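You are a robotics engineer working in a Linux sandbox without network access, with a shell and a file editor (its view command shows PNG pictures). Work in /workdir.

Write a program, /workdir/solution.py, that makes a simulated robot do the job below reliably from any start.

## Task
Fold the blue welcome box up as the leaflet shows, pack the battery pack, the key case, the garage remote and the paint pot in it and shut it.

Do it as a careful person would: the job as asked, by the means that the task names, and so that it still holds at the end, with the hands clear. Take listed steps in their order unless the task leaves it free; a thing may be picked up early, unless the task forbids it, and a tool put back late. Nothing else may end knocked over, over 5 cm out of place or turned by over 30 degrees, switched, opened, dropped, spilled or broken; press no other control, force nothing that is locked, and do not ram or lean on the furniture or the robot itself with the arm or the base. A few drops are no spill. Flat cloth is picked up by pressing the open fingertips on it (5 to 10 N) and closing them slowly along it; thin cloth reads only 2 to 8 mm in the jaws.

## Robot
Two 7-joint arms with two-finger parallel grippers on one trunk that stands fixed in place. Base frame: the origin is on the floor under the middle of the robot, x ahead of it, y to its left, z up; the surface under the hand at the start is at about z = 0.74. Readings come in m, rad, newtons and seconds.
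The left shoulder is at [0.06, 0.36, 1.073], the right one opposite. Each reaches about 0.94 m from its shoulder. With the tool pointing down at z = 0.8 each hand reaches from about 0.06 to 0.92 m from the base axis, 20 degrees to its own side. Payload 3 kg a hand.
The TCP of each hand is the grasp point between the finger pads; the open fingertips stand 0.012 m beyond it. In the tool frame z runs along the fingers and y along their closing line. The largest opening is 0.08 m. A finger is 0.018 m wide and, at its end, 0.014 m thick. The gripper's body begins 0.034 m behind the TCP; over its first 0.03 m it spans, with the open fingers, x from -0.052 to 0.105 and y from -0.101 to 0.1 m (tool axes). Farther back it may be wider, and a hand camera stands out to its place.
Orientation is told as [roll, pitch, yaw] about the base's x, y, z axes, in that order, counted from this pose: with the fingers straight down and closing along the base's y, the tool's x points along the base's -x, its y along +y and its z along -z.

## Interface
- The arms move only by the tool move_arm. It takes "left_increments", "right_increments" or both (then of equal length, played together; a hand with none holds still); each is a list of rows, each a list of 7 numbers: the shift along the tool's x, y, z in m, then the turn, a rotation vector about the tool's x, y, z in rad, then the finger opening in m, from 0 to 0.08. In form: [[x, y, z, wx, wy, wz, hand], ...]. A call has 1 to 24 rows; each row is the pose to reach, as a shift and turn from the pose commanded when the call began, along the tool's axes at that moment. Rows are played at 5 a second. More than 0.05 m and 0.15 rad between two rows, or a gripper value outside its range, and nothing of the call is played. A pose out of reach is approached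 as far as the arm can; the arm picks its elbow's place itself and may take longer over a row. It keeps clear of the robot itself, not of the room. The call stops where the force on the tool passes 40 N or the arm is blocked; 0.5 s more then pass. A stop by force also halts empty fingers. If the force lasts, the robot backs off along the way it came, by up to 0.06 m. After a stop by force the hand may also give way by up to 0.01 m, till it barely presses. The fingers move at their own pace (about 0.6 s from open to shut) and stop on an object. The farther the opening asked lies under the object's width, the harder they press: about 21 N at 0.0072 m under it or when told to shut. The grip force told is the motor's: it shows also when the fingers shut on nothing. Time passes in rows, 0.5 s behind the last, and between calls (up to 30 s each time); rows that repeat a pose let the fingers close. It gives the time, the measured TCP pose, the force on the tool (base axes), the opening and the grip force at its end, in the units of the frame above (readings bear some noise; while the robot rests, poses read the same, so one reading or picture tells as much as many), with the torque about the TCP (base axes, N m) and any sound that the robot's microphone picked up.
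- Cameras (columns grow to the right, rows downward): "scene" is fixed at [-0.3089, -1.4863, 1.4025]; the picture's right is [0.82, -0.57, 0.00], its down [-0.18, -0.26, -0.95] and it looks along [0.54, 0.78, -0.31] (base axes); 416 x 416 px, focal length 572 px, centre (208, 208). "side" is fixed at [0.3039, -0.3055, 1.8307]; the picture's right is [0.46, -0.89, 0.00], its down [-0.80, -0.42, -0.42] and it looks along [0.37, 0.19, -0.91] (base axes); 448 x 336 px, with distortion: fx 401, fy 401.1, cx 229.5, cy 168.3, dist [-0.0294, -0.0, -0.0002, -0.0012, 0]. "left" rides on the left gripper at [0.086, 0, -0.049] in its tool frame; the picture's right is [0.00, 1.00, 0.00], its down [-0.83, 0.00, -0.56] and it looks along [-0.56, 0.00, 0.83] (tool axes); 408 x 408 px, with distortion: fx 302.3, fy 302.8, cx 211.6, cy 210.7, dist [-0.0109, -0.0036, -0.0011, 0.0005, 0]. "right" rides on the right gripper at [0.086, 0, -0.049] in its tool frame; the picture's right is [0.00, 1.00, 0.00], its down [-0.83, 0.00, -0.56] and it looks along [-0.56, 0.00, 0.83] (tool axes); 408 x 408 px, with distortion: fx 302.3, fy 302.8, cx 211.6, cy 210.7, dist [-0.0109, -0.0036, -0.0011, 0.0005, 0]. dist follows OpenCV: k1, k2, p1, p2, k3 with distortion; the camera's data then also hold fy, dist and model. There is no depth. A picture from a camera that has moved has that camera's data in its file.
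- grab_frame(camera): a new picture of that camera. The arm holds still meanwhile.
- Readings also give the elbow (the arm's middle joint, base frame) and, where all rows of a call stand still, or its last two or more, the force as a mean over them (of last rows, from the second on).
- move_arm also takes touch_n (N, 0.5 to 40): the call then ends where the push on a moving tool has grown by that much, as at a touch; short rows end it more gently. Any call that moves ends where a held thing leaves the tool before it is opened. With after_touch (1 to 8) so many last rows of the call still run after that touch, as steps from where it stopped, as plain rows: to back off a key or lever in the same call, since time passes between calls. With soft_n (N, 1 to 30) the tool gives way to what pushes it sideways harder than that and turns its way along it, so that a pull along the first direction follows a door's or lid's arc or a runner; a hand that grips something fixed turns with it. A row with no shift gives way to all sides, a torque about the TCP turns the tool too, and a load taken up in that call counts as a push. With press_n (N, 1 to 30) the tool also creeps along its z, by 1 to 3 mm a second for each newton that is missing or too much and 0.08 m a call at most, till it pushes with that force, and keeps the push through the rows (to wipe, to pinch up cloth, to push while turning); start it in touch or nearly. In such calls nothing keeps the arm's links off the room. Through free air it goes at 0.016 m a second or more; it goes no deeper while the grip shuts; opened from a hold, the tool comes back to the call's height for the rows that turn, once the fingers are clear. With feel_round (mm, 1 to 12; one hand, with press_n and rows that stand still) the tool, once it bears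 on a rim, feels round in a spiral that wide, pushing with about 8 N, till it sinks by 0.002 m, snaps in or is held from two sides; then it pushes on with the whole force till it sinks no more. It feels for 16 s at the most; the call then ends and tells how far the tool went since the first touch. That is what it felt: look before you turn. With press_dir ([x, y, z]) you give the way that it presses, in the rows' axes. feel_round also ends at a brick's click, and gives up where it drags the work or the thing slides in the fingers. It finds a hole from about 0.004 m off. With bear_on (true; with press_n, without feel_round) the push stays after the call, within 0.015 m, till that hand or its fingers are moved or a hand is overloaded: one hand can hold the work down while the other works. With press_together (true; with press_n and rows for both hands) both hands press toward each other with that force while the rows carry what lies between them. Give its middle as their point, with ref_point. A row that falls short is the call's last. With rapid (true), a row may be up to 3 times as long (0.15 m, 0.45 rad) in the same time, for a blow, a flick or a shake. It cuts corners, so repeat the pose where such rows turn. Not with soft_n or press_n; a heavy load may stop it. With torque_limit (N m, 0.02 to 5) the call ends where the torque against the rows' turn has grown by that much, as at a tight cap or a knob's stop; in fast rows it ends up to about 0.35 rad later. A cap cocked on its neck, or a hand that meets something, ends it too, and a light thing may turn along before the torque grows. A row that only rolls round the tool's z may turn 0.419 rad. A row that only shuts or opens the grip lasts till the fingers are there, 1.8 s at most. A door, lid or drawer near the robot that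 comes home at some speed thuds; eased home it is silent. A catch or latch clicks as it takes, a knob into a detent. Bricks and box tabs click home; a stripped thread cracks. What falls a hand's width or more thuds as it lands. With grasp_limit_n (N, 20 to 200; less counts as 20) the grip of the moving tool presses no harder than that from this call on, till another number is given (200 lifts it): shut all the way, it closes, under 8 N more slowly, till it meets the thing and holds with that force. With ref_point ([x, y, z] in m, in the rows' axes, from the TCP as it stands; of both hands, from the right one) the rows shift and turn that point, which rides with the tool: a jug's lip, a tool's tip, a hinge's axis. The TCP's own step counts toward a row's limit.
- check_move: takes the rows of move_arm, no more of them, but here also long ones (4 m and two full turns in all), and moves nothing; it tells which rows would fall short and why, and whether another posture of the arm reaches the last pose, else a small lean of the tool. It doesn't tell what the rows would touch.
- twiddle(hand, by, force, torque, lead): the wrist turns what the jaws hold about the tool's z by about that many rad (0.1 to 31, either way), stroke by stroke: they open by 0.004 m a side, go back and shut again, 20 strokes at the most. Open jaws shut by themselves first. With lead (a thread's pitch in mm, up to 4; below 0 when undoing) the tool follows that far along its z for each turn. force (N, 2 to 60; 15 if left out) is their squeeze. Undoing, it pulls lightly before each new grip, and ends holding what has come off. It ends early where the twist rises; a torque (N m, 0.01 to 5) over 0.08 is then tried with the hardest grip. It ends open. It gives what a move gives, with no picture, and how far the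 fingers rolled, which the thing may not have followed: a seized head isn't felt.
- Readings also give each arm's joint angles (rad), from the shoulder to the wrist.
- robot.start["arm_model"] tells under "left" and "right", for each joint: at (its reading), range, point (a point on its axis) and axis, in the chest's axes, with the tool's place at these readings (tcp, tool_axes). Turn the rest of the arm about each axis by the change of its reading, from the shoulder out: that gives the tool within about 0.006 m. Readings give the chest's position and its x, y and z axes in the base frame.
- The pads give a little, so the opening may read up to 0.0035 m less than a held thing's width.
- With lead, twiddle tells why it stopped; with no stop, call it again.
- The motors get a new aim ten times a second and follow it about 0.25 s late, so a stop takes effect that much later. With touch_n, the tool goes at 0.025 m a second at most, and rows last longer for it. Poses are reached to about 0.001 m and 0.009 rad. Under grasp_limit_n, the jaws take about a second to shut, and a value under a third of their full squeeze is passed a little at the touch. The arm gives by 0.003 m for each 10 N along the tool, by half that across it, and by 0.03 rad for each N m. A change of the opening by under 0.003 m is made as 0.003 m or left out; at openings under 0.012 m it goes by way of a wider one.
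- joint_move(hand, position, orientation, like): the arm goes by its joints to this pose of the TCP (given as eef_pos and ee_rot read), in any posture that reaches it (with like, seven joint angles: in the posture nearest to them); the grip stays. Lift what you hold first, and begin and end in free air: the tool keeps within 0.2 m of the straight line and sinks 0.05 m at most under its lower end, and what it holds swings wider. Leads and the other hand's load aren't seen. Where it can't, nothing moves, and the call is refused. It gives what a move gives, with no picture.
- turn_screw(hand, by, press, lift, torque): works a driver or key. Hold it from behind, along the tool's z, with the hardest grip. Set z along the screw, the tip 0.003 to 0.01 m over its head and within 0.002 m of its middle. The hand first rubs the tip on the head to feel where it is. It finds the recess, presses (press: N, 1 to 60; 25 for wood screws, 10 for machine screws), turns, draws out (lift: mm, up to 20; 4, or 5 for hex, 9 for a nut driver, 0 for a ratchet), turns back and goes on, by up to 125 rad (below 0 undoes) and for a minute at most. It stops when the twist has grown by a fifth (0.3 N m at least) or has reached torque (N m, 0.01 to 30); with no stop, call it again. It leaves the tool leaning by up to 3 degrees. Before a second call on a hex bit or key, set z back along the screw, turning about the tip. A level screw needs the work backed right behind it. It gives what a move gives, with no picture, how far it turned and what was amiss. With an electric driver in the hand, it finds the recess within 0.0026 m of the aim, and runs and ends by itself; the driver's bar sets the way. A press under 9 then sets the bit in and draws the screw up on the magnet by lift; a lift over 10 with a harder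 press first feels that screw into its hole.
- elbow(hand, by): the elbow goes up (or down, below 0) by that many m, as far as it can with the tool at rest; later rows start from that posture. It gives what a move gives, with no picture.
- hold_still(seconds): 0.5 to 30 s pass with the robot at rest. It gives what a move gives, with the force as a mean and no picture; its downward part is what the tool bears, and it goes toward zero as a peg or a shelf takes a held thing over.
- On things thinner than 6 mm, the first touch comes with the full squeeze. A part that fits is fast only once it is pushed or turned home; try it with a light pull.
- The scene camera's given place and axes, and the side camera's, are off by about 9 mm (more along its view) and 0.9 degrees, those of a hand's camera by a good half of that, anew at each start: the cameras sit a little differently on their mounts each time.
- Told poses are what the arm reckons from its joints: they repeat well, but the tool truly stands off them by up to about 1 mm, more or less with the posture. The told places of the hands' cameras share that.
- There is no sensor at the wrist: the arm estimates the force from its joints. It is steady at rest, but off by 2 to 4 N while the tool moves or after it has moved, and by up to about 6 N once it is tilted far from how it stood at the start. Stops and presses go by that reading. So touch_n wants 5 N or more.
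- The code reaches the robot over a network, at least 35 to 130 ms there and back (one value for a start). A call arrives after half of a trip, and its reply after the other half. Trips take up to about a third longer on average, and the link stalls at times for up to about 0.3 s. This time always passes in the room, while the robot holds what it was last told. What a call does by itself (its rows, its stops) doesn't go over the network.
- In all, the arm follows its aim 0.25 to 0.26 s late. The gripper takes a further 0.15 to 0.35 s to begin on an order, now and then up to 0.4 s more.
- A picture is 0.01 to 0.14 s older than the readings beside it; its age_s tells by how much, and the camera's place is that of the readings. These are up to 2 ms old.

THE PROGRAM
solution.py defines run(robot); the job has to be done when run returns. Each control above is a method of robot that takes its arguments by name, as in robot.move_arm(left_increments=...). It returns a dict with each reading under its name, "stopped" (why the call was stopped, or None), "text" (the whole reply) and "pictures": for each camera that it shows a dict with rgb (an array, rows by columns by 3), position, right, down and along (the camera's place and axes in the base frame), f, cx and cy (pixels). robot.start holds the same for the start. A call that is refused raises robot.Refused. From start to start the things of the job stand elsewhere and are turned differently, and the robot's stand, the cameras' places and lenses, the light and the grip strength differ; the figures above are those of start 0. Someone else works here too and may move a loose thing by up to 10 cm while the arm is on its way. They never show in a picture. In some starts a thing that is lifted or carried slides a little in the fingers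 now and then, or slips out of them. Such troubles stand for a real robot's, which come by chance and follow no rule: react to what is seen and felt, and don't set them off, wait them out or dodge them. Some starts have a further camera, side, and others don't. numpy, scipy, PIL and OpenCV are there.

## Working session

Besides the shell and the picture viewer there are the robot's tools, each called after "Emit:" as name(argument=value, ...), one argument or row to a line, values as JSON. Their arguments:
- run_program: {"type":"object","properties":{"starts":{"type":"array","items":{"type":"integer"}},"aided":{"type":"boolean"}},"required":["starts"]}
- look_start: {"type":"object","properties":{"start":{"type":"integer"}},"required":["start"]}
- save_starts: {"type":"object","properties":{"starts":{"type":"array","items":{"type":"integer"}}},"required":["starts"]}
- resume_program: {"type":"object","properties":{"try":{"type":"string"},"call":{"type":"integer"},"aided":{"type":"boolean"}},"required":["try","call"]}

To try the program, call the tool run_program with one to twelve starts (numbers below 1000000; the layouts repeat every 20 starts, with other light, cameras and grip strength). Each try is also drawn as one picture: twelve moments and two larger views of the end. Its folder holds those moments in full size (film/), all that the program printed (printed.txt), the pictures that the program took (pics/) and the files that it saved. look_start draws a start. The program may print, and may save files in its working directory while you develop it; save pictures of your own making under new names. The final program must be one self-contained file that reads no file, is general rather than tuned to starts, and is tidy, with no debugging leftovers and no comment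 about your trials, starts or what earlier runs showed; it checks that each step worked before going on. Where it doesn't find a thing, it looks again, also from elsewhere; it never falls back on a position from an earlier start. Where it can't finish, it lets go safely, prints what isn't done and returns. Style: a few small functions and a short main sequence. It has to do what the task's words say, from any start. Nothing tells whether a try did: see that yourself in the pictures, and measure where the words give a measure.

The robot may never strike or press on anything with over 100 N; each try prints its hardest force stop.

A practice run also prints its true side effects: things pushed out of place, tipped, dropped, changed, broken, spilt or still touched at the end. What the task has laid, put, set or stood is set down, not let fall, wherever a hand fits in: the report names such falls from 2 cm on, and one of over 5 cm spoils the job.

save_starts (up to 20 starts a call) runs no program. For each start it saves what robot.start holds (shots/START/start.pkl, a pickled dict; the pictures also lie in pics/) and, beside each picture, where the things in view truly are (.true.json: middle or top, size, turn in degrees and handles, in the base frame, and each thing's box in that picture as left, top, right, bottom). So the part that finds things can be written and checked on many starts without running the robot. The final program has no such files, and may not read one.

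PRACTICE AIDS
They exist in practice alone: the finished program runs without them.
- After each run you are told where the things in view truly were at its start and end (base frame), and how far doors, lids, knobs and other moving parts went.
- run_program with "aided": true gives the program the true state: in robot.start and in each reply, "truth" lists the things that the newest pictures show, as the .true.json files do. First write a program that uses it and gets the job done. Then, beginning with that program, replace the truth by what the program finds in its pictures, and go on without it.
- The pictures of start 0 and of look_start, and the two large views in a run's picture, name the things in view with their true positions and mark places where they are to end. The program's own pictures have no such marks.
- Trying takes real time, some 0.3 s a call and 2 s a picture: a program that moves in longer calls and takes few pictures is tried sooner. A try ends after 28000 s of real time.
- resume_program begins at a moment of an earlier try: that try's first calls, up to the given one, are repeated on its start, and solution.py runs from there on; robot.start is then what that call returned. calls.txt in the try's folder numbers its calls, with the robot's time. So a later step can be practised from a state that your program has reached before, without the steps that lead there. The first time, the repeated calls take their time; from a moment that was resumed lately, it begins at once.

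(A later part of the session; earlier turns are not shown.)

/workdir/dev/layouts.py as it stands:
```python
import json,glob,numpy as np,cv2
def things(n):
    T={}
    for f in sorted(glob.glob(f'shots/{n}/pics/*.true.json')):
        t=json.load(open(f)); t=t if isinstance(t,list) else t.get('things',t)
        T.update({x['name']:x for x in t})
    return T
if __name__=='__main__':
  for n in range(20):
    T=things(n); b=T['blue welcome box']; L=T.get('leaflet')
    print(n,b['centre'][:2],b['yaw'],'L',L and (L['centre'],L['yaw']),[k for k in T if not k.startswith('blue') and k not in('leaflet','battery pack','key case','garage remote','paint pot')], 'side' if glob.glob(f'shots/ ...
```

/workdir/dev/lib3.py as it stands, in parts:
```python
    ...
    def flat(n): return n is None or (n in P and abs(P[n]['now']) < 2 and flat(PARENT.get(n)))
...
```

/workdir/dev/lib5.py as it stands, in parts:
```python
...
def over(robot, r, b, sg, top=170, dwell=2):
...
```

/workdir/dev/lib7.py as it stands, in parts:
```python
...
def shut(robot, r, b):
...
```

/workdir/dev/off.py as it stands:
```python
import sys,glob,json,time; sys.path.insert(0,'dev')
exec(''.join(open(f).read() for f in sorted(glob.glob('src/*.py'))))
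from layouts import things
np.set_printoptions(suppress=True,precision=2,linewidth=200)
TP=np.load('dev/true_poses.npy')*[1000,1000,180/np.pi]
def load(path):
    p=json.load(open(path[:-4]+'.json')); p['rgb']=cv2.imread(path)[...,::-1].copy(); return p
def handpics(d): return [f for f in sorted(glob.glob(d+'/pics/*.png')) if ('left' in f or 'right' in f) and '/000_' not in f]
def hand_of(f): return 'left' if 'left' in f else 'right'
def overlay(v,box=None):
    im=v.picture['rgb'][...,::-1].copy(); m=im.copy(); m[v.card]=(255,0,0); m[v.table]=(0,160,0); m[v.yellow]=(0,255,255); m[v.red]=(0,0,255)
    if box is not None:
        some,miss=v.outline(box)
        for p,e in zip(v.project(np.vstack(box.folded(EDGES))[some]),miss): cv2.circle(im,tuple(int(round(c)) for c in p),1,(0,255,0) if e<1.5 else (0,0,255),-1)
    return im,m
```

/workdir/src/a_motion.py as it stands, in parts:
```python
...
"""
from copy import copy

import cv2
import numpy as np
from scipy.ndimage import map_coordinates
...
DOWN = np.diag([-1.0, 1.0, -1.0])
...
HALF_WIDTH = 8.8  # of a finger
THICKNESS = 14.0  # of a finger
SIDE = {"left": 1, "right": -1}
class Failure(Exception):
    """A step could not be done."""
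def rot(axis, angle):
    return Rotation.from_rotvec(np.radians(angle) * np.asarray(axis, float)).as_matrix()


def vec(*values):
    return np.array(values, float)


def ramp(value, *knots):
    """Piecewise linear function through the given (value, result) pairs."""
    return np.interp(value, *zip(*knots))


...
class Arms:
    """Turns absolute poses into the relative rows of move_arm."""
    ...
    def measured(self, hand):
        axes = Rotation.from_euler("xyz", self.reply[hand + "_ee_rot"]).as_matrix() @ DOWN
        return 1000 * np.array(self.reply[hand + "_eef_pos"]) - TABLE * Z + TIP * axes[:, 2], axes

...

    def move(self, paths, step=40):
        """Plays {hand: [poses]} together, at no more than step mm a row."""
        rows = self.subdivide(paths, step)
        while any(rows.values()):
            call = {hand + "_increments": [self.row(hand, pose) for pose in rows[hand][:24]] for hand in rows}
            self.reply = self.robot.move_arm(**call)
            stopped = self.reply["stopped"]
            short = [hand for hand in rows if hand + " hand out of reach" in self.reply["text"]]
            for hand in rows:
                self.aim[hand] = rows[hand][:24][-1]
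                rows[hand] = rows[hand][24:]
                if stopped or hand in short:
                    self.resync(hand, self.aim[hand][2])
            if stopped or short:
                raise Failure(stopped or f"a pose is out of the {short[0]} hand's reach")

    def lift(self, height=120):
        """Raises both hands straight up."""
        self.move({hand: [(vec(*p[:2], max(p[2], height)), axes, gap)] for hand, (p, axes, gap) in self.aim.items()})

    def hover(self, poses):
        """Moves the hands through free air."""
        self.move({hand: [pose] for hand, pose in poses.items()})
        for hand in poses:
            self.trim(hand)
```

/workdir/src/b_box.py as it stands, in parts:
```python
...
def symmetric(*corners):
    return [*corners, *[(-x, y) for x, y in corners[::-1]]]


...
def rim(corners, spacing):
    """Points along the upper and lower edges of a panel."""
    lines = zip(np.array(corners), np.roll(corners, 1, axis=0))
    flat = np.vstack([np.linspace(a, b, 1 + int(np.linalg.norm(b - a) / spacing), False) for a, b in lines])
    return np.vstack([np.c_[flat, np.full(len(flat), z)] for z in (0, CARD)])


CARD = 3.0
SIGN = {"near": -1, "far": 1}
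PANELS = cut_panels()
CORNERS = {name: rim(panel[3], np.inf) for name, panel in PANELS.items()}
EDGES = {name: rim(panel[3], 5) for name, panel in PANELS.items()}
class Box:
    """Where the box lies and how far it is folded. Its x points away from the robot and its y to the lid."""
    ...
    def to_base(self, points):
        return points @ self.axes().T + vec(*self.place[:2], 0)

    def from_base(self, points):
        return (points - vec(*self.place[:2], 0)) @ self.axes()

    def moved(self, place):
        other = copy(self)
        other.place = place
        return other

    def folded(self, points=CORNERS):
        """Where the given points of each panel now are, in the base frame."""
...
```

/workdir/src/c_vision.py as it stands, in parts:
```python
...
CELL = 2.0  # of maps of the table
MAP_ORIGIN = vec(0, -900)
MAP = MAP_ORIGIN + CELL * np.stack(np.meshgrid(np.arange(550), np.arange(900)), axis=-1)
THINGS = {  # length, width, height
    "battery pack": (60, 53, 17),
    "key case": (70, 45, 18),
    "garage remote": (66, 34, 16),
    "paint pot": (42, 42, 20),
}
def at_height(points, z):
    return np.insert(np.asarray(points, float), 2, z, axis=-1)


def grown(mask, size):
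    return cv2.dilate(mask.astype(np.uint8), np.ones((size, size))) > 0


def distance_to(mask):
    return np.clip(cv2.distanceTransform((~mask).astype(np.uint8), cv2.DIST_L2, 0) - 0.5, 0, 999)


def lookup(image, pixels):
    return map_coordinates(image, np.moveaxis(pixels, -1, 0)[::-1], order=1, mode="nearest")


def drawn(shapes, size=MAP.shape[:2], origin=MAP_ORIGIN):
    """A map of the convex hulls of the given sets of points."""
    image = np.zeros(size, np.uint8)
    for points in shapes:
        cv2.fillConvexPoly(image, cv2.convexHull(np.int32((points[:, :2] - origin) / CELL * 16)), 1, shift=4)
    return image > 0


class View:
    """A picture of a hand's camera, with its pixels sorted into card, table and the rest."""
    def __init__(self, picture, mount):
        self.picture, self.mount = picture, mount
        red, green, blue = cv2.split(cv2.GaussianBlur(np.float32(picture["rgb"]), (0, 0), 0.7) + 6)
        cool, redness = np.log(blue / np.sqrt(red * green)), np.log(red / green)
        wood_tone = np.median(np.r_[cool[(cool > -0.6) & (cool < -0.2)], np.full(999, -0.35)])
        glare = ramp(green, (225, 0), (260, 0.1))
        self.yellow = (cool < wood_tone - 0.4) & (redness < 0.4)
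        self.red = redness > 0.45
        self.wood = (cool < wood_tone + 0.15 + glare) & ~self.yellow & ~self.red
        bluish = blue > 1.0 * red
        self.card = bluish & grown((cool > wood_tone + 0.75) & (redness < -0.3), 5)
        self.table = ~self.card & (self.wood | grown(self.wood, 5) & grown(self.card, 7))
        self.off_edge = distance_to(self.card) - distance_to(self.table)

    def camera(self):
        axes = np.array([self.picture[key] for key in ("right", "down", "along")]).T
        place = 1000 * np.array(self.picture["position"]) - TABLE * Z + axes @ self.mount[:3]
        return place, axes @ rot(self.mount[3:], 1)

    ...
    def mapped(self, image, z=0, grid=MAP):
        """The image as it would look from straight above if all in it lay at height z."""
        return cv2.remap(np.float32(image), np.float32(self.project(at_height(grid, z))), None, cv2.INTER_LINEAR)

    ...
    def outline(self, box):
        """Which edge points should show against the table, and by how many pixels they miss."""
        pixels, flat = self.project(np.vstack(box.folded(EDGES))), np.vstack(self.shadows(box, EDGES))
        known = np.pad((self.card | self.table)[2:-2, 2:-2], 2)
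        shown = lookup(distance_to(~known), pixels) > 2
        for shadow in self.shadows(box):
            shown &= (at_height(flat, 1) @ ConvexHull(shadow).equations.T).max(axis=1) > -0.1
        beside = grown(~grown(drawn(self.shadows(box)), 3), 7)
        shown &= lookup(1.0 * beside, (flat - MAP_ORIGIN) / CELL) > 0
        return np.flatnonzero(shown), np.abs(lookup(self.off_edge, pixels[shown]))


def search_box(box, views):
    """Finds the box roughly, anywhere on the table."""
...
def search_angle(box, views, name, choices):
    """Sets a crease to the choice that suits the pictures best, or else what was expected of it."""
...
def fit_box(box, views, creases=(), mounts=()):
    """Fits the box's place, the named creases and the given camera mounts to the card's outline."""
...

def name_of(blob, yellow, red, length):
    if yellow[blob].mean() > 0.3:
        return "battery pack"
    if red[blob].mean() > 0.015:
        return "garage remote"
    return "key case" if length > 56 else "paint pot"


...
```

```bash
cd /workdir && python - <<'E'
s=open('src/c_vision.py').read()
a=s.index("        wood_tone = np.median"); b=s.index("        self.off_edge")
s=s[:a]+'''        woody = (cool > -0.6) & (cool < -0.2) & (green > 60)
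        tone, light = (np.median(cool[woody]), np.median(green[woody])) if woody.any() else (-0.35, 150)
        warm = (cool < tone + ramp(green, (225, 0.15), (260, 0.25))) & (green > 0.4 * light)
        self.yellow = (cool < tone - 0.5) & (redness < 0.4) & (green > 0.25 * light)
        self.red = (redness > 0.4) & (red > 0.6 * light)
        wood = warm & ~self.yellow & ~self.red
        self.card = (blue > red) & grown((cool > tone + 0.75) & (redness < -0.3), 5)
        self.table = ~self.card & (wood | grown(wood, 5) & grown(self.card, 7))
'''+s[b:]
a=s.index("def name_of"); 
s=s[:a]+'''def name_of(yellow, red, length, width):
    if yellow > 0.3:
        return "battery pack"
    if length < 56:
        return "paint pot"
    return "garage remote" if red > 0.015 or width < 39 else "key case"


def find_things(views):
    """name: (middle, direction of the long side) of the things that lie clear in one of the pictures."""
    sightings = []
    for view in views:
        eye = view.camera()[0]
        grid = eye[:2] + np.stack(np.meshgrid(*2 * [np.arange(-550, 550)]), axis=-1)
        ground, yellow, red = cv2.split(view.mapped(np.dstack([view.table | view.card, view.yellow, view.red]), 11, grid))
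        solid = cv2.morphologyEx(np.uint8(ground < 0.5), cv2.MORPH_OPEN, np.ones((3, 3)))
        for contour in cv2.findContours(solid, cv2.RETR_LIST, cv2.CHAIN_APPROX_SIMPLE)[0]:
            if 900 < -cv2.contourArea(contour, oriented=True) < 6000:
                middle, sides, turn = cv2.minAreaRect(contour)
                slant = (grid[0, 0] + middle - eye[:2]) / eye[2]
                sides = np.array(sides) - 15 * np.abs(slant @ rot(Z, turn)[:2, :2])
                blob = cv2.fillPoly(np.zeros_like(solid), [contour], 1) > 0
                name = name_of(yellow[blob].mean(), red[blob].mean(), sides.max(), sides.min())
                misfit = np.abs(np.sort(sides)[::-1] - THINGS[name][:2]).max()
                if misfit < 12:
                    doubt = misfit + 10 * np.linalg.norm(slant)
                    sightings.append((doubt, name, grid[0, 0] + middle, turn + 90 * np.argmax(sides)))
    return {name: (middle, turn) for _, name, middle, turn in sorted(sightings, key=lambda seen: -seen[0])}


def largest(mask):
    labels = cv2.connectedComponents(np.uint8(mask))[1]
    return mask & (labels == np.bincount(labels[mask], minlength=1).argmax())


def map_table(box, views):
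    """Two maps: how far a place is inside the table's edge, and how far from the leaflet and the walls."""
    wood = grown(~grown(sum(view.mapped(view.table) for view in views) < 0.5, 9), 9)
    clear = largest(wood | grown(drawn(box.folded()), 9))
    if (clear & wood).sum() < 10000:
        raise Failure("the table is not to be seen")
    top = drawn([MAP[clear & wood]])
    leaflet = np.maximum.accumulate(largest(~grown(~top, 15) & ~grown(clear, 5)), axis=1)
    free = np.maximum.accumulate(top[:, ::-1], axis=1)[:, ::-1] & ~grown(leaflet, 5)
    return [CELL * (distance_to(~mask) - distance_to(mask)) for mask in (top, free)]
'''
s=s.replace('''def drawn(''','''def on_map(chart, points):
    return lookup(np.float32(chart), (points[..., :2] - MAP_ORIGIN) / CELL)


def drawn(''').replace("lookup(1.0 * beside, (flat - MAP_ORIGIN) / CELL) > 0","on_map(beside, flat) > 0")
open('src/c_vision.py','w').write(s)
E
cat > src/d_job.py <<'E'


# ---------------------------------------------------------------- hands and eyes together

FRONT, BACK = 90, -90  # the hands, by the end of the box they work at: the yaw that turns their camera outward


def pose(place, yaw, gap, lean=0):
    """At yaw 0 the fingers close along y; with a lean above 0 the wrist goes toward -y."""
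    return vec(*place), rot(X, lean) @ rot(Z, yaw) @ DOWN, gap


class Job:
    """The robot and what it has found out. Poses are given in the box's frame."""

    def __init__(self, robot):
        self.robot, self.arms, self.box = robot, Arms(robot), Box()
        self.mounts = {hand: np.zeros(6) for hand in SIDE}  # how the cameras sit off their told places
        self.floor = dict.fromkeys(SIDE, 0.0)  # at which height each hand feels the table
        self.things, self.support, self.room = {}, None, None

    def hand(self, end):
        return "right" if end * self.box.lid_side > 0 else "left"

    def in_base(self, end, place, axes, gap):
        box = self.box
        return box.to_base(place) + self.floor[self.hand(end)] * Z, box.axes() @ axes * [1, box.lid_side, 1], gap

    def move(self, paths, step=40):
        self.arms.move({self.hand(end): [self.in_base(end, *p) for p in path] for end, path in paths.items()}, step)

    def hover(self, poses):
        self.arms.hover({self.hand(end): self.in_base(end, *p) for end, p in poses.items()})

    def reach(self, poses, height=85):
        """Brings the hands to free places, from above."""
        self.arms.lift(height, map(self.hand, poses))
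        self.hover({end: (vec(*place[:2], max(place[2], height)), *rest) for end, (place, *rest) in poses.items()})
        self.move({end: [p] for end, p in poses.items()}, 25)

    def give(self, end):
        return self.arms.give(self.hand(end)) @ self.box.axes()

    def height(self, end):
        return self.arms.measured(self.hand(end))[0][2] - self.floor[self.hand(end)]

    def press(self, end, spot, gap=80, depth=8, yaw=None):
        """Presses the flat card on the table, with about 2.5 N for each mm of depth."""
        above, below = (pose((*spot, z), end if yaw is None else yaw, gap) for z in (CARD + 5, CARD - depth))
        self.reach({end: above})
        self.move({end: [below]}, 3.5)
        if self.give(end)[2] < depth / 3 or self.height(end) > CARD + 3:
            raise Failure("the card does not lie flat under the fingers")
        self.floor[self.hand(end)] += self.height(end) - CARD

    def look(self, hand):
        return View(self.robot.grab_frame(camera=hand)["pictures"][hand], self.mounts[hand])

    def overview(self, x=430):
        """Pictures of the whole table."""
        self.arms.lift()
        views = []
        for shift in (130, -130):
            self.arms.hover({hand: (vec(x, 230 * side + shift, 440), rot(Y, 10) @ DOWN, 80) for hand, side in SIDE.items()})
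            views += [self.look(hand) for hand in SIDE]
        return views

    def close_view(self, ends=(FRONT, BACK), yaw=None):
        stands = {FRONT: (0, -170, 170), BACK: (0, 300, 170)} if yaw is None else {FRONT: (-30, -90, 170), BACK: (-30, 250, 170)}
        self.reach({end: pose(stands[end], end if yaw is None else yaw, 80) for end in ends})
        return [self.look(self.hand(end)) for end in ends]

    def fit(self, views):
        bent = [name for name, angle in self.box.angles.items() if angle != 0]
        hits = np.concatenate(fit_box(self.box, views, bent))
        return hits.sum() > max(40, 0.6 * len(hits))

    def inspect(self, expected=(), ends=(FRONT, BACK)):
        """Looks where the box is now, and how far the creases stand that are expected at new angles."""
        self.box.angles.update(expected)
        views = self.close_view(ends)
        for name in expected:
            search_angle(self.box, views, name, np.arange(0, 111, 5))
        if not self.fit(views):
            raise Failure("the box does not look as it should")
        return views
E
cat > src/e_place.py <<'E'


# ---------------------------------------------------------------- carrying things

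GRIP_HEIGHT, CARRY_HEIGHT = 6, 75
SPOTS = vec((-40, 43, 0), (40, -36, 0), (40, 43, 0), (-40, -36, 0))


def look_around(job, wanted=THINGS):
    """Finds the wanted things, from further stands if need be."""
    job.things = {}
    for x in (430, 560, 340):
        seen = find_things(job.overview(x))
        job.things = {**{name: seen[name] for name in seen if on_map(job.room, seen[name][0][None]) > -20}, **job.things}
        if all(name in job.things for name in wanted):
            return
    raise Failure("not found: " + ", ".join(name for name in wanted if name not in job.things))


def footprint(job, name):
    (middle, turn), (length, width, _) = job.things[name], THINGS[name]
    return rim(symmetric((length / 2, -width / 2), (length / 2, width / 2)), 5) @ rot(Z, turn).T + vec(*middle, 0)


def choose_grip(job, name, hand):
    """(yaw, width) of a grip that keeps the hand off the leaflet, the box and the other things."""
    (middle, turn), (length, width, _) = job.things[name], THINGS[name]
    card = np.vstack(job.box.folded(EDGES))
    obstacles = np.vstack([card[card[:, 2] > 8], Z, *[footprint(job, other) for other in job.things if other != name]])
    body = rim([(40, 101), (52, 0), (40, -101), (-40, -101), (-105, -30), (-105, 30), (-40, 101)], 30)
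    grips = []
    for offset in range(0, 360, 90 if length > width else 15):
        twist = (turn + offset + 90 * SIDE[hand] + 180) % 360 - 180
        axes, span = rot(Z, twist - 90 * SIDE[hand]), length if offset % 180 else width
        fingers = (np.abs((obstacles - vec(*middle, 0)) @ axes)[:, :2] - (HALF_WIDTH, span / 2 + THICKNESS)).max(axis=1)
        room = on_map(job.room, body @ axes.T + vec(*middle, 0)).min() + 12
        merit = min(fingers.min(), 14) + min(room, 0) - (span - width) / 8 - ramp(abs(twist), (0, 0), (135, 0.8), (180, 6))
        grips.append((merit, twist - 90 * SIDE[hand], span, np.clip(span + 2 * fingers.min() - 6, span + 6, 80)))
    return max(grips)[1:]


def pick_up(job, name):
    """Returns the hand that holds the thing and the width that it holds."""
    arms = job.arms
    hand, idle = sorted(SIDE, reverse=bool(job.things[name][0][1] < 0))
    arms.lift()
    arms.hover({idle: pose((430, 300 * SIDE[idle], 200), -90 * SIDE[idle], 80)})
    for _ in range(4):
        expected = job.things[name][0]
        arms.hover({hand: pose((*expected, 170), choose_grip(job, name, hand)[0], 80)})
        seen = find_things([job.look(hand)])
        if name not in seen:
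            raise Failure(f"the {name} is no longer where it was")
        job.things.update(seen)
        if np.linalg.norm(seen[name][0] - expected) < 20:
            break
    middle, (yaw, width, gap) = job.things[name][0], choose_grip(job, name, hand)
    height = GRIP_HEIGHT + job.floor[hand] + CARD * on_map(drawn(job.box.folded()), middle[None])[0]
    arms.hover({hand: pose((*middle, CARRY_HEIGHT), yaw, gap)})
    lower(arms, hand, pose((*middle, height), yaw, gap), 22)
    arms.move({hand: [pose((*middle, height), yaw, 0)]})
    if abs(arms.gap(hand) - width) > 6:
        raise Failure(f"the fingers missed the {name}")
    arms.move({hand: [pose((*middle, CARRY_HEIGHT), yaw, 0)]}, 25)
    return hand, width


def lower(arms, hand, goal, slow):
    """Goes straight down, the last mm with care."""
    arms.move({hand: [(goal[0] + slow * Z, *goal[1:])]}, 25)
    arms.move({hand: [goal]}, 5, touch_n=12)


def set_down(job, hand, width, place, yaw):
    arms, place = job.arms, place + (GRIP_HEIGHT + job.floor[hand]) * Z
    arms.hover({hand: pose((*place[:2], CARRY_HEIGHT), yaw, 0)})
    arms.move({hand: [pose(place + 12 * Z, yaw, 0)]}, 20)
    arms.move({hand: [pose(place, yaw, 0)]}, 4)
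    if abs(arms.gap(hand) - width) > 6:
        raise Failure("the thing has slipped out of the fingers")
    arms.move({hand: [pose(place, yaw, min(width + 8, 80))]})
    arms.lift(85, [hand])


def park(job, name, zone):
    """Sets a thing down on the nearest free place outside the zone."""
    hand, width = pick_up(job, name)
    others = drawn([footprint(job, other) for other in job.things if other != name])
    margins = [job.support - 60, job.room - 100, CELL * distance_to(zone) - 60, CELL * distance_to(others) - 75,
               MAP[..., 0] - 330, 780 - np.linalg.norm(MAP, axis=-1), MAP[..., 1] * SIDE[hand]]
    cost = np.linalg.norm(MAP - job.things[name][0], axis=-1) + (np.minimum(margins, 0) ** 2).sum(axis=0)
    spot = MAP.reshape(-1, 2)[cost.argmin()]
    set_down(job, hand, width, vec(*spot, 0), -90 * SIDE[hand])
    job.things[name] = spot, 90 * (width == THINGS[name][1])


def is_inside(job, name):
    return name in job.things and np.abs(job.box.from_base(vec(*job.things[name][0], 0))).max() < 75


def pack(job, name):
    if name not in job.things:
        look_around(job, [name])
    hand, width = pick_up(job, name)
    if width > 60:
        set_down(job, hand, width, vec(*job.things[name][0], 0), 0)
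    others = np.array([middle for other, (middle, _) in job.things.items() if other != name] + [(0, 0)])
    spot = max(job.box.to_base(SPOTS), key=lambda p: min(np.linalg.norm(others - p[:2], axis=1).min(), 70))
    set_down(job, hand, width, spot + CARD * Z, job.box.place[2] - 90 * SIDE[hand])
    job.arms.lift(230, [hand])
    del job.things[name]
    job.things.update(find_things([job.look(hand)]))
    if not is_inside(job, name):
        raise Failure(f"the {name} is not to be seen in the box")


# ---------------------------------------------------------------- getting ready

WORK_AREA = at_height(symmetric((45, -275), (165, -180), (165, 330), (75, 400)), 0)


def survey(job):
    """Finds the blank, the table and the things; the blank's outline also tells how the cameras sit."""
    views, mounts = job.overview(), list(job.mounts.values())
    search_box(job.box, views)
    if np.concatenate(fit_box(job.box, views, mounts=mounts)).sum() < 300:
        raise Failure("the blank is not to be seen")
    close = job.close_view(yaw=0) + job.close_view()
    if any(hits.sum() < 0.6 * len(hits) for hits in fit_box(job.box, views + close, mounts=mounts)):
        raise Failure("the pictures of the blank do not agree")
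    job.support, job.room = map_table(job.box, views)
    job.things = find_things(views)


def choose_workplace(job):
    """A place for the blank in easy reach, with room for the hands at the leaflet and for the elbows."""
    def cost(place):
        box = job.box.moved(place)
        hands = on_map(job.room, box.to_base(at_height([(240, y) for y in range(-200, 341, 60)], 0)))
        elbows = on_map(job.room, box.to_base(vec((0, 570, 0), (0, -400, 0))))
        edges = on_map(job.support, box.to_base(vec((-140, -160, 0), (-140, 320, 0))))
        lack = np.minimum(np.r_[hands.min(), elbows / 3, edges / 4], 0)
        return lack @ lack + np.abs(place - (540, -50 * box.lid_side, 0)) @ (1, 0.5, 3)

    return min((vec(*place) for place in product(range(390, 600, 10), range(-140, 141, 20), range(-12, 13, 3))), key=cost)


def make_room(job):
    """Moves the things out of the way and slides the blank to where it is folded."""
    box, goal = job.box, choose_workplace(job)
    swept = [panel for place in np.linspace(box.place, goal, 12) for panel in box.moved(place).folded()]
    zone = drawn([*swept, box.moved(goal).to_base(WORK_AREA)])
    if len(job.things) < len(THINGS):
        look_around(job)
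    for name in THINGS:
        if CELL * on_map(distance_to(zone), footprint(job, name)).min() < 8:
            park(job, name, zone)
    job.inspect()
    job.reach({FRONT: pose((0, -320, 170), FRONT, 80)})
    job.press(BACK, (0, 50), depth=9)
    path = []
    for box.place in np.linspace(box.place, goal, 12):
        path.append(job.in_base(BACK, *pose((0, 50, CARD - 9), BACK, 80)))
    job.arms.move({job.hand(BACK): path}, 12)
    job.inspect()
    if (np.abs(box.place - goal) > (12, 15, 3)).any():
        raise Failure("the blank did not follow the hand")
E
cat > src/f_fold.py <<'E'


# ---------------------------------------------------------------- folding


def swung(way, angle):
    """The level direction way, turned upward by the angle."""
    return np.cos(np.radians(angle)) * way + np.sin(np.radians(angle)) * Z


def feel_edge(job, end, way, touch):
    """Moves the poses touch(push) against an edge that faces way, till it pushes back. Returns that push."""
    job.move({end: [touch(-6)]}, 4)
    job.move({end: [touch(-4)]})
    free, push = job.give(end) @ way, 3.0
    for _ in range(4):
        job.move({end: [touch(push)]}, 2)
        felt = job.give(end) @ way - free
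        if felt > 1.5:
            return push
        push += min(2.5, 1.3 * (2.2 - felt))
    raise Failure("the card's edge is not to be felt")


def fold_over(job, end, name, length, top, gap=0):
    """The side of the fingers takes a panel's edge along upward, then pushes the panel over to the angle top."""
    (_, crease, way, _), start = PANELS[name], max(job.box.angles[name], 0)
    low = min(6, length * swung(way, start)[2] - 0.8)

    def touch(angle, push):
        edge = vec(*crease, CARD / 2) + length * swung(way, angle) + CARD / 2 * swung(way, angle - 90)
        overlap = ramp(angle, (start, low), (start + 70, max(low + 1.5, 4.5))) * swung(way, max(angle, 90))
        sink = ramp(angle, (120, 0), (170, 4)) * Z
        return pose(edge - overlap - sink + ((HALF_WIDTH if way[1] else THICKNESS) - push) * way, end, gap)

    job.reach({end: pose(touch(start, -6)[0] + 8 * Z, end, gap)})
    push = feel_edge(job, end, way, lambda push: touch(start, push)) if start < 20 else 3
    angles = np.r_[start + vec(0, 1.5, 4, 7, 11, 15), np.arange(start + 20, top, 6), [top] * 4]
    job.move({end: [touch(a, ramp(a, (10, push), (50, push + 1), (120, 4), (160, 0))) for a in angles]})
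    job.move({end: [pose(touch(a, -3)[0] + 6 * Z, end, gap) for a in np.arange(top - 10, 90, -12)]})


def check_angle(job, name, low, high):
    job.inspect({name: (low + high) / 2})
    if not low <= job.box.angles[name] <= high:
        raise Failure(f"the {name} stands at {job.box.angles[name]:.0f} degrees")


def fold_ear(job, name):
    """Card springs back by half, so an ear that is to stand is folded right over."""
    sign = SIGN[name.split()[0]]
    end, hold, length = (FRONT, (68 * sign, 70), 61.4) if "front" in name else (BACK, (33 * sign, -137), 55.1)
    job.press(-end, hold)
    if job.box.angles[name] < 3:
        job.press(end, (116 * sign, 130 * PANELS[name][2][1]), gap=0, depth=4)
    fold_over(job, end, name, length, 170)
    check_angle(job, name, 78, 104)


def on_ear(end, sign, out, up, angle):
    """The outer finger touches an ear, out from the side's crease and up from its own; the side is at the angle."""
    point = vec(91.5 * sign, -93.2 * np.sign(end), CARD / 2) + out * swung(sign * X, angle) + up * swung(sign * X, angle + 90)
    return pose(point - 40 * sign * X, end, 80)


def raise_side(job, where):
    """Pushes a side upright by its front ear."""
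    sign, start = SIGN[where], job.box.angles[where + " side"]
    job.press(BACK, (-22 * sign, 25), depth=11)
    job.reach({FRONT: on_ear(FRONT, sign, 54, 35, start)})
    angles = np.r_[start, start + 3, np.arange(start + 7, 90, 6), 91]
    job.move({FRONT: [on_ear(FRONT, sign, 46.5, ramp(a, (35, 35), (85, 28)), a) for a in angles]}, 6)
    job.move({FRONT: [on_ear(FRONT, sign, 43.5, 28, 91)] * 3})


def raise_sides(job):
    """Ends with the back hand on the box's bottom, where its palm keeps the back ears and so the sides in."""
    box = job.box
    if box.angles["near side"] < 35:
        raise_side(job, "near")
        job.move({FRONT: [on_ear(FRONT, -1, 47, 28, angle) for angle in range(90, 39, -10)]})
        check_angle(job, "near side", 30, 62)
    raise_side(job, "far")
    job.inspect({"far side": 87}, [BACK])
    start = box.angles["near side"]
    job.reach({BACK: on_ear(BACK, -1, 42.5, 53.5, start + 4)})
    job.move({BACK: [on_ear(BACK, -1, 37.6, 49, a) if a < 63 else pose(on_ear(BACK, -1, 43.5, 37.5, a)[0] + THICKNESS * X, BACK, 80)
                     for a in np.linspace(start + 4, 90, 10)] + [pose((0, 93, 38), BACK, 80)]}, 8)
    job.reach({FRONT: pose((0, -93, 55), FRONT, 80)}, 70)
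    job.move({FRONT: [pose((0, -93, 42), FRONT, 80)]}, 5)
    if not 44 < job.height(FRONT) < 52:
        raise Failure("the sides are not upright")
    job.press(BACK, (0, 86), gap=14, depth=10)
    job.inspect({"near side": 88, "far side": 88}, [FRONT])


def front_edge(wall, top, inner, length=47.9, under=0.0):
    """A point of the inner wall when the three creases of the front are at these angles."""
    return (vec(0, -96.5, CARD / 2) + 48 * swung(-Y, wall) + 6.9 * swung(-Y, wall + top)
            + length * swung(-Y, wall + top + inner) + under * swung(-Y, wall + top + inner - 90))


def roll_front(job):
    """Curls the front up by its edge, then rolls it over the ears and straddles it."""
    def curl(angle, push):
        return pose(front_edge(angle, 0.7 * angle, 0.6 * angle) + (0, push - 10.1, -0.7), 0, 0)

    def roll(wall, back=0, gap=32):
        top, inner = ramp(wall, (0, 0), (36, 25), (90, 48)), ramp(wall, (0, 0), (36, 22), (90, 42))
        point = front_edge(wall, top, inner, under=1.5) - 15 * swung(-Y, max(90, wall + top + inner))
        return pose(point - (29 + back) * Y, 0, gap)

    job.reach({FRONT: pose(curl(0, -6)[0] + 8 * Z, 0, 0)})
    push = feel_edge(job, FRONT, -Y, lambda push: curl(0, push)) - 0.5
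    job.move({FRONT: [curl(angle, push) for angle in (0.5, 1.2, 2.5, 4, 6, 8, 10, *range(12, 37, 3))]})
    job.move({FRONT: [curl(angle, (angle - 36) / 3) for angle in range(32, 11, -4)] + [roll(10, 12, 0), roll(10, 12)]})
    job.move({FRONT: [roll(angle) for angle in np.linspace(10, 90, 24)]})
    job.move({FRONT: [pose((0, y, z), 0, 32) for y, z in ((-88, 45), (-90, 35), (-93, 24))]}, 4)


def seat_front(job):
    """Presses on the front wall's top, which drives its tabs into their slots."""
    job.reach({FRONT: pose((0, -91, 56), FRONT, 80)})
    job.move({FRONT: [pose((0, -91, 38), FRONT, 80)] * 10}, 3)
    if not 48 < job.height(FRONT) < 52.5:
        raise Failure("the front wall has not gone home")
    job.move({FRONT: [pose((0, -91, 56), FRONT, 80)]}, 6)


def fold_walls(job):
    raise_sides(job)
    roll_front(job)
    job.move({FRONT: [pose((0, -93, z), 0, gap) for z, gap in ((24, 22), (24, 14), (24, 6), (24, 22), (3, 22))]}, 4)
    job.move({FRONT: [pose((0, -93, 3), 0, 0)] * 5 + [pose((0, -93, z), 0, gap) for z, gap in ((3, 5), (-6, 5), (12, 25))]}, 4)
    seat_front(job)
    job.box.angles.update({"wall top": 86, "inner wall": 94})
    job.inspect({"front wall": 90, "near side": 88, "far side": 88})
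    if min(job.box.angles[name] for name in ("front wall", "near side", "far side")) < 78:
        raise Failure("the walls do not stay up")


def fold_flap(job):
    """The flap is left short of square: its spring against the front wall is what keeps the lid shut."""
    job.press(FRONT, (0, 185), gap=60, depth=10)
    if job.box.angles["flap"] < 3:
        job.press(BACK, (0, 350), depth=4)
    fold_over(job, BACK, "flap", 40, 111, gap=80)
    check_angle(job, "flap", 45, 72)


def crack_wings(job):
    """A wing is too stiff to be lifted flat. One hand pins it down while the other tips the box toward it."""
    def tipped(sign, angle, gap=0):
        turn, pivot = rot(Y, sign * angle), vec(90 * sign, 0, CARD / 2)
        return pivot + turn @ (vec(0, -93, 6) - pivot) + ramp(angle, (0, 0), (20, 3)) * Z, turn @ DOWN, gap

    job.reach({FRONT: tipped(1, 0, 40)})
    job.move({FRONT: [tipped(1, 0)]})
    for sign in (1, -1):
        job.press(BACK, (101 * sign, 245), depth=10, yaw=-90 - 90 * sign)
        job.move({FRONT: [tipped(sign, angle) for angle in np.linspace(3, 39, 12)]})
        job.move({FRONT: [tipped(sign, angle) for angle in np.linspace(35, 0, 8)]})
    job.move({FRONT: [tipped(1, 0, 40)]})
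    job.inspect({"near wing": 9, "far wing": 9})
    seat_front(job)


def fold_wing(job, name):
    job.press(FRONT, (-12 * SIGN[name.split()[0]], 188), depth=11)
    fold_over(job, BACK, name, 38.5, 170)
    check_angle(job, name, 81, 97)
E
cat > src/g_shut.py <<'E'


# ---------------------------------------------------------------- shutting


def lid_corner(angle):
    """The crease between lid and flap, with the lid swung up from the table by the angle; 180 is shut."""
    return vec(0, 96.5, CARD / 2) + 48.1 * swung(Y, np.clip(angle - 10, angle / 2, 90)) + 182.9 * swung(Y, angle)


def against(point, lean):
    """The front hand with the side of its fingertips on a point."""
    return pose(point - HALF_WIDTH * swung(Y, lean), FRONT, 80, lean)


def crease_back(job):
    """Lifts the lid by its flap once, so that the back wall will rise ahead of the lid."""
    def by_flap(angle, gap=0):
        lean = ramp(angle, (10, 0), (50, 35))
        return pose(lid_corner(angle) + 16.5 * swung(Y, 90 + lean), 0, gap, lean)

    job.reach({BACK: pose((0, 329, 18), 0, 50), FRONT: pose((0, -93, 25), 0, 30)})
    job.move({BACK: [by_flap(0)], FRONT: [pose((0, -93, 25), 0, 0)]})
    job.move({BACK: [by_flap(angle) for angle in np.linspace(0, 75, 11)]})
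    job.move({BACK: [by_flap(angle) for angle in np.linspace(68, 17, 8)] + [by_flap(17, 40)]})
    job.move({FRONT: [pose((0, -93, 25), 0, 30)]})
    job.box.angles["lid"] = 1
    check_angle(job, "back wall", 2, 20)
    seat_front(job)


def swing_lid(job):
    """The back hand pushes the lid up and over, while the front hand keeps the box from sliding."""
    def behind(angle, inward=None, off=0):
        lean, gap = ramp(angle, (50, -33), (90, -25)), ramp(angle, (60, 14), (120, 70))
        if inward is None:
            inward = ramp(angle, (30, 4.5), (50, 9), (85, 20), (105, 33), (132, 35), (156, 100))
        point = lid_corner(angle) + CARD / 2 * swung(Y, max(angle - 90, lean)) - inward * swung(Y, max(angle, 90 + lean))
        return pose(point + (gap / 2 + THICKNESS + off) * swung(Y, lean), 0, gap, lean)

    stop, angles = vec(0, -98.5, 42), range(10, 131, 5)
    job.reach({FRONT: pose((0, -113, 42), FRONT, 80), BACK: pose((0, 400, 110), 0, 14)})
    job.hover({FRONT: against(stop, 15), BACK: behind(9, -75, 12)})
    job.move({BACK: [behind(9, 0, 8)]}, 15)
    job.move({BACK: [behind(a) for a in angles], FRONT: [against(stop, ramp(a, (40, 15), (90, 40))) for a in angles]})
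    job.move({FRONT: [pose((0, -200, 100), FRONT, 80, 30)]})
    job.move({BACK: [behind(angle) for angle in range(132, 157, 3)]})


def clamp(angle, y=98.5, gap=70):
    """The back hand with one fingertip behind the back wall and the other on the lid."""
    along, behind = swung(Y, angle), vec(0, y, 41)
    way = behind - lid_corner(angle)
    across = (way @ along + np.sqrt(gap ** 2 - way @ way + (way @ along) ** 2)) * along - way
    return pose(behind + across / 2, 0, gap, np.degrees(np.arctan2(-across[2], -across[1])))


def tuck_flap(job):
    """The front hand bends the flap in behind the front wall while the lid comes down, then presses the lid home."""
    def on_flap(lid, flap, out):
        return against(lid_corner(lid) + out * swung(Y, lid + flap) + CARD / 2 * swung(Y, lid + flap - 90), 20)

    angles = np.linspace(163.5, 171, 6)
    job.move({BACK: [clamp(162, 106), clamp(162)]}, 5)
    job.move({FRONT: [on_flap(162, 0, 40), on_flap(162, 45, 33)]})
    job.move({FRONT: [on_flap(162, flap, 33) for flap in range(50, 111, 5)]})
    job.move({BACK: [clamp(a) for a in angles], FRONT: [on_flap(a, 272 - a, ramp(a, (164, 32), (171, 19))) for a in angles]})
    job.move({BACK: [clamp(174)]})
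    job.move({FRONT: [pose((0, y, z), FRONT, 80, 20) for y, z in ((-113, 62), (-110, 100), (-76, 100))]}, 20)
    job.move({FRONT: [pose((0, -76, 59), FRONT, 80, 20)]}, 6)
    if job.give(FRONT)[2] > 3:
        raise Failure("the lid does not go in")
    job.move({FRONT: [pose((0, -76, 52), FRONT, 80, 20)] * 3}, 3)
    job.move({BACK: [clamp(165, 96), clamp(165, 96), clamp(160, 110)]}, 6)


def shut_lid(job):
    swing_lid(job)
    tuck_flap(job)
    job.arms.lift(130)
    job.box.angles.update({"back wall": 88, "flap": 88, "near wing": 90, "far wing": 90})
    job.inspect({"lid": 92})
    if job.box.angles["back wall"] + job.box.angles["lid"] < 176:
        raise Failure("the lid has come up again")
E
cat > src/h_main.py <<'E'


# ---------------------------------------------------------------- the job


def run(robot):
    job = Job(robot)
    steps = [
        ("find the blank", survey),
        ("make room", make_room),
        *[(f"fold the {name}", partial(fold_ear, name=name)) for name in EARS],
        ("fold the walls", fold_walls),
        ("fold the flap", fold_flap),
        ("crease the wings", crack_wings),
        *[(f"fold the {name}", partial(fold_wing, name=name)) for name in WINGS],
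        *[(f"pack the {name}", partial(pack, name=name)) for name in THINGS],
        ("crease the back wall", crease_back),
        ("shut the lid", shut_lid),
    ]
    for index, (_, step) in enumerate(steps):
        try:
            step(job)
        except Failure as failure:
            job.arms.lift()
            print(f"Stopped, since {failure}. Not done:", ", ".join(title for title, _ in steps[index:]))
            return
    print("The box is folded, packed and shut.")
E
python - <<'E'
s=open('src/a_motion.py').read()
s=s.replace("from copy import copy\n","from copy import copy\nfrom functools import partial\nfrom itertools import product\n")
s=s.replace("def move(self, paths, step=40):","def move(self, paths, step=40, **options):").replace("move_arm(**call)","move_arm(**call, **options)")
a=s.index("    def lift("); b=s.index("    def hover(")
s=s[:a]+'''    def lift(self, height=120, hands=SIDE):
        """Raises those hands straight up that are lower."""
        low = {hand: self.aim[hand] for hand in hands if self.aim[hand][0][2] < height - 2}
        self.move({hand: [(vec(*place[:2], height), axes, gap)] for hand, (place, axes, gap) in low.items()})

'''+s[b:]
open('src/a_motion.py','w').write(s)
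s=open('src/b_box.py').read()
s=s.replace("CORNERS =",'EARS = [f"{where} {end} ear" for end in ("front", "back") for where in SIGN]\nWINGS = [where + " wing" for where in SIGN]\nCORNERS =')
open('src/b_box.py','w').write(s)
E
cat > tmp/t4.py <<'E'
exec(open('dev/off.py').read())
ims=[]
class J: pass
for n in (20,22,23,24,26,27,29,30,32,33,35,37):
    fs=handpics(f'runs/033_start{n}'); M={h:np.zeros(6) for h in SIDE}
    V=[View(load(f),M[hand_of(f)]) for f in fs]; b=Box(); search_box(b,V[:4]); tp=TP[n%20].copy(); tp[2]=(tp[2]+90)%180-90
    q=fit_box(b,V,mounts=list(M.values())); t=time.time()
    j=J(); j.box=b; j.support,j.room=map_table(b,V[:4]); j.things=find_things(V[:4]); g=choose_workplace(j); T=things(n%20)
    swept = [panel for place in np.linspace(b.place, g, 12) for panel in b.moved(place).folded()]
    zone = drawn([*swept, b.moved(g).to_base(WORK_AREA)])
    print(n,b.place-tp,g,round(time.time()-t,1),*[f"{k[:3]}{(m-1000*np.array(T[k]['centre'][:2])).round(0)} {np.array(choose_grip(j,k,'left' if m[1]>0 else 'right')).round()}{'P'*int(CELL*on_map(distance_to(zone),footprint(j,k)).min()<8)}" for k,(m,a) in j.things.items()])
    im=np.zeros((*MAP.shape[:2],3),np.uint8); im[j.support>0]=(60,120,160); im[j.room<0,2]=255; im[zone]//=2; im[drawn(b.folded()),0]=255; im[drawn(b.moved(g).folded()),1]=200; im[drawn([footprint(j,k) for k in j.things])]=255
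    ims.append(im[60:-60:2,60::2])
cv2.imwrite('tmp/s.png',np.vstack([np.hstack(ims[:6]),np.hstack(ims[6:])]))
E
python tmp/t4.py
```

```text
20 [0.28 1.45 0.06] [540. -60.   0.] 0.9 pai[-0.  2.] [-90.  42.  80.] bat[-1.  2.] [-37.  53.  80.]P key[-1.  1.] [128.  45.  80.]P gar[1. 0.] [131.  34.  80.]
22 [-0.41  1.11  0.04] [480. -60.  -3.] 0.7 key[-0.  1.] [118.  45.  80.] gar[1. 0.] [138.  34.  80.] bat[-2.  4.] [-141.   53.   80.]P pai[0. 0.] [-90.  42.  79.]P
23 [0.82 0.55 0.07] [480. -60.   9.] 0.8 bat[0. 0.] [-90.  53.  80.] gar[ 1. -1.] [53. 34. 80.]P key[-1.  3.] [15. 45. 80.]P pai[2. 2.] [-90.  42.  80.]
24 [-0.06 -0.24  0.09] [540. -60.   6.] 0.8 gar[ 1. -1.] [141.  34.  80.] bat[-1.  1.] [-62.  53.  80.]P key[-2. -0.] [74. 45. 80.] pai[1. 0.] [-90.  42.  80.]P
26 [0.94 1.1  0.11] [420. -60.   6.] 1.0 gar[ 2. -0.] [31. 34. 80.] bat[-2.  2.] [-8. 53. 80.] key[1. 1.] [ 4. 45. 80.] pai[-0.  1.] [-90.  42.  80.]
27 [-0.33  0.69  0.15] [450. -40.  -3.] 0.9 key[-1.  1.] [45. 45. 80.] pai[2. 1.] [-30.  42.  80.]P gar[1. 1.] [172.  34.  80.] bat[-2.  3.] [-21.  53.  80.]P
29 [ 0.46 -0.02  0.01] [430. -80.   0.] 0.9 gar[ 1. -1.] [110.  34.  80.] key[ 1. -1.] [54. 45. 80.] bat[-1.  1.] [-173.   53.   80.] pai[3. 2.] [-90.  42.  80.]
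30 [-0.67 -0.08  0.06] [410.  40.   0.] 0.9 bat[-3.  2.] [-93.  53.  80.] gar[-0. -1.] [111.  34.  80.]P key[-2. -0.] [96. 45. 80.]P pai[-1.  1.] [-90.  42.  80.]
32 [ 0.7   0.18 -0.06] [520. -40.   3.] 0.8 gar[-0.  0.] [10. 66. 80.] bat[-2.  1.] [-166.   53.   80.] pai[ 1. -1.] [-90.  42.  80.]P key[-1.  0.] [62. 45. 80.]
33 [0.08 0.19 0.1 ] [530. -60.   0.] 0.9 bat[-2.  2.] [-262.   60.   80.] pai[ 1. -0.] [-90.  42.  80.] key[-0. -1.] [90. 45. 80.] gar[-0. -1.] [104.  34.  80.]P
35 [-1.03  0.08  0.06] [540. -60.   0.] 0.9 key[-2. -2.] [76. 45. 80.]P bat[-1.  1.] [-48.  53.  80.] pai[1. 1.] [-90.  42.  80.] gar[-1. -2.] [159.  34.  80.]P
37 [ 0.4   0.29 -0.04] [470. -60.  -3.] 1.0 bat[1. 1.] [-251.   60.   80.] pai[ 2. -1.] [-90.  42.  80.] key[-0.  0.] [40. 70. 80.] gar[ 1. -0.] [151.  34.  80.]
```

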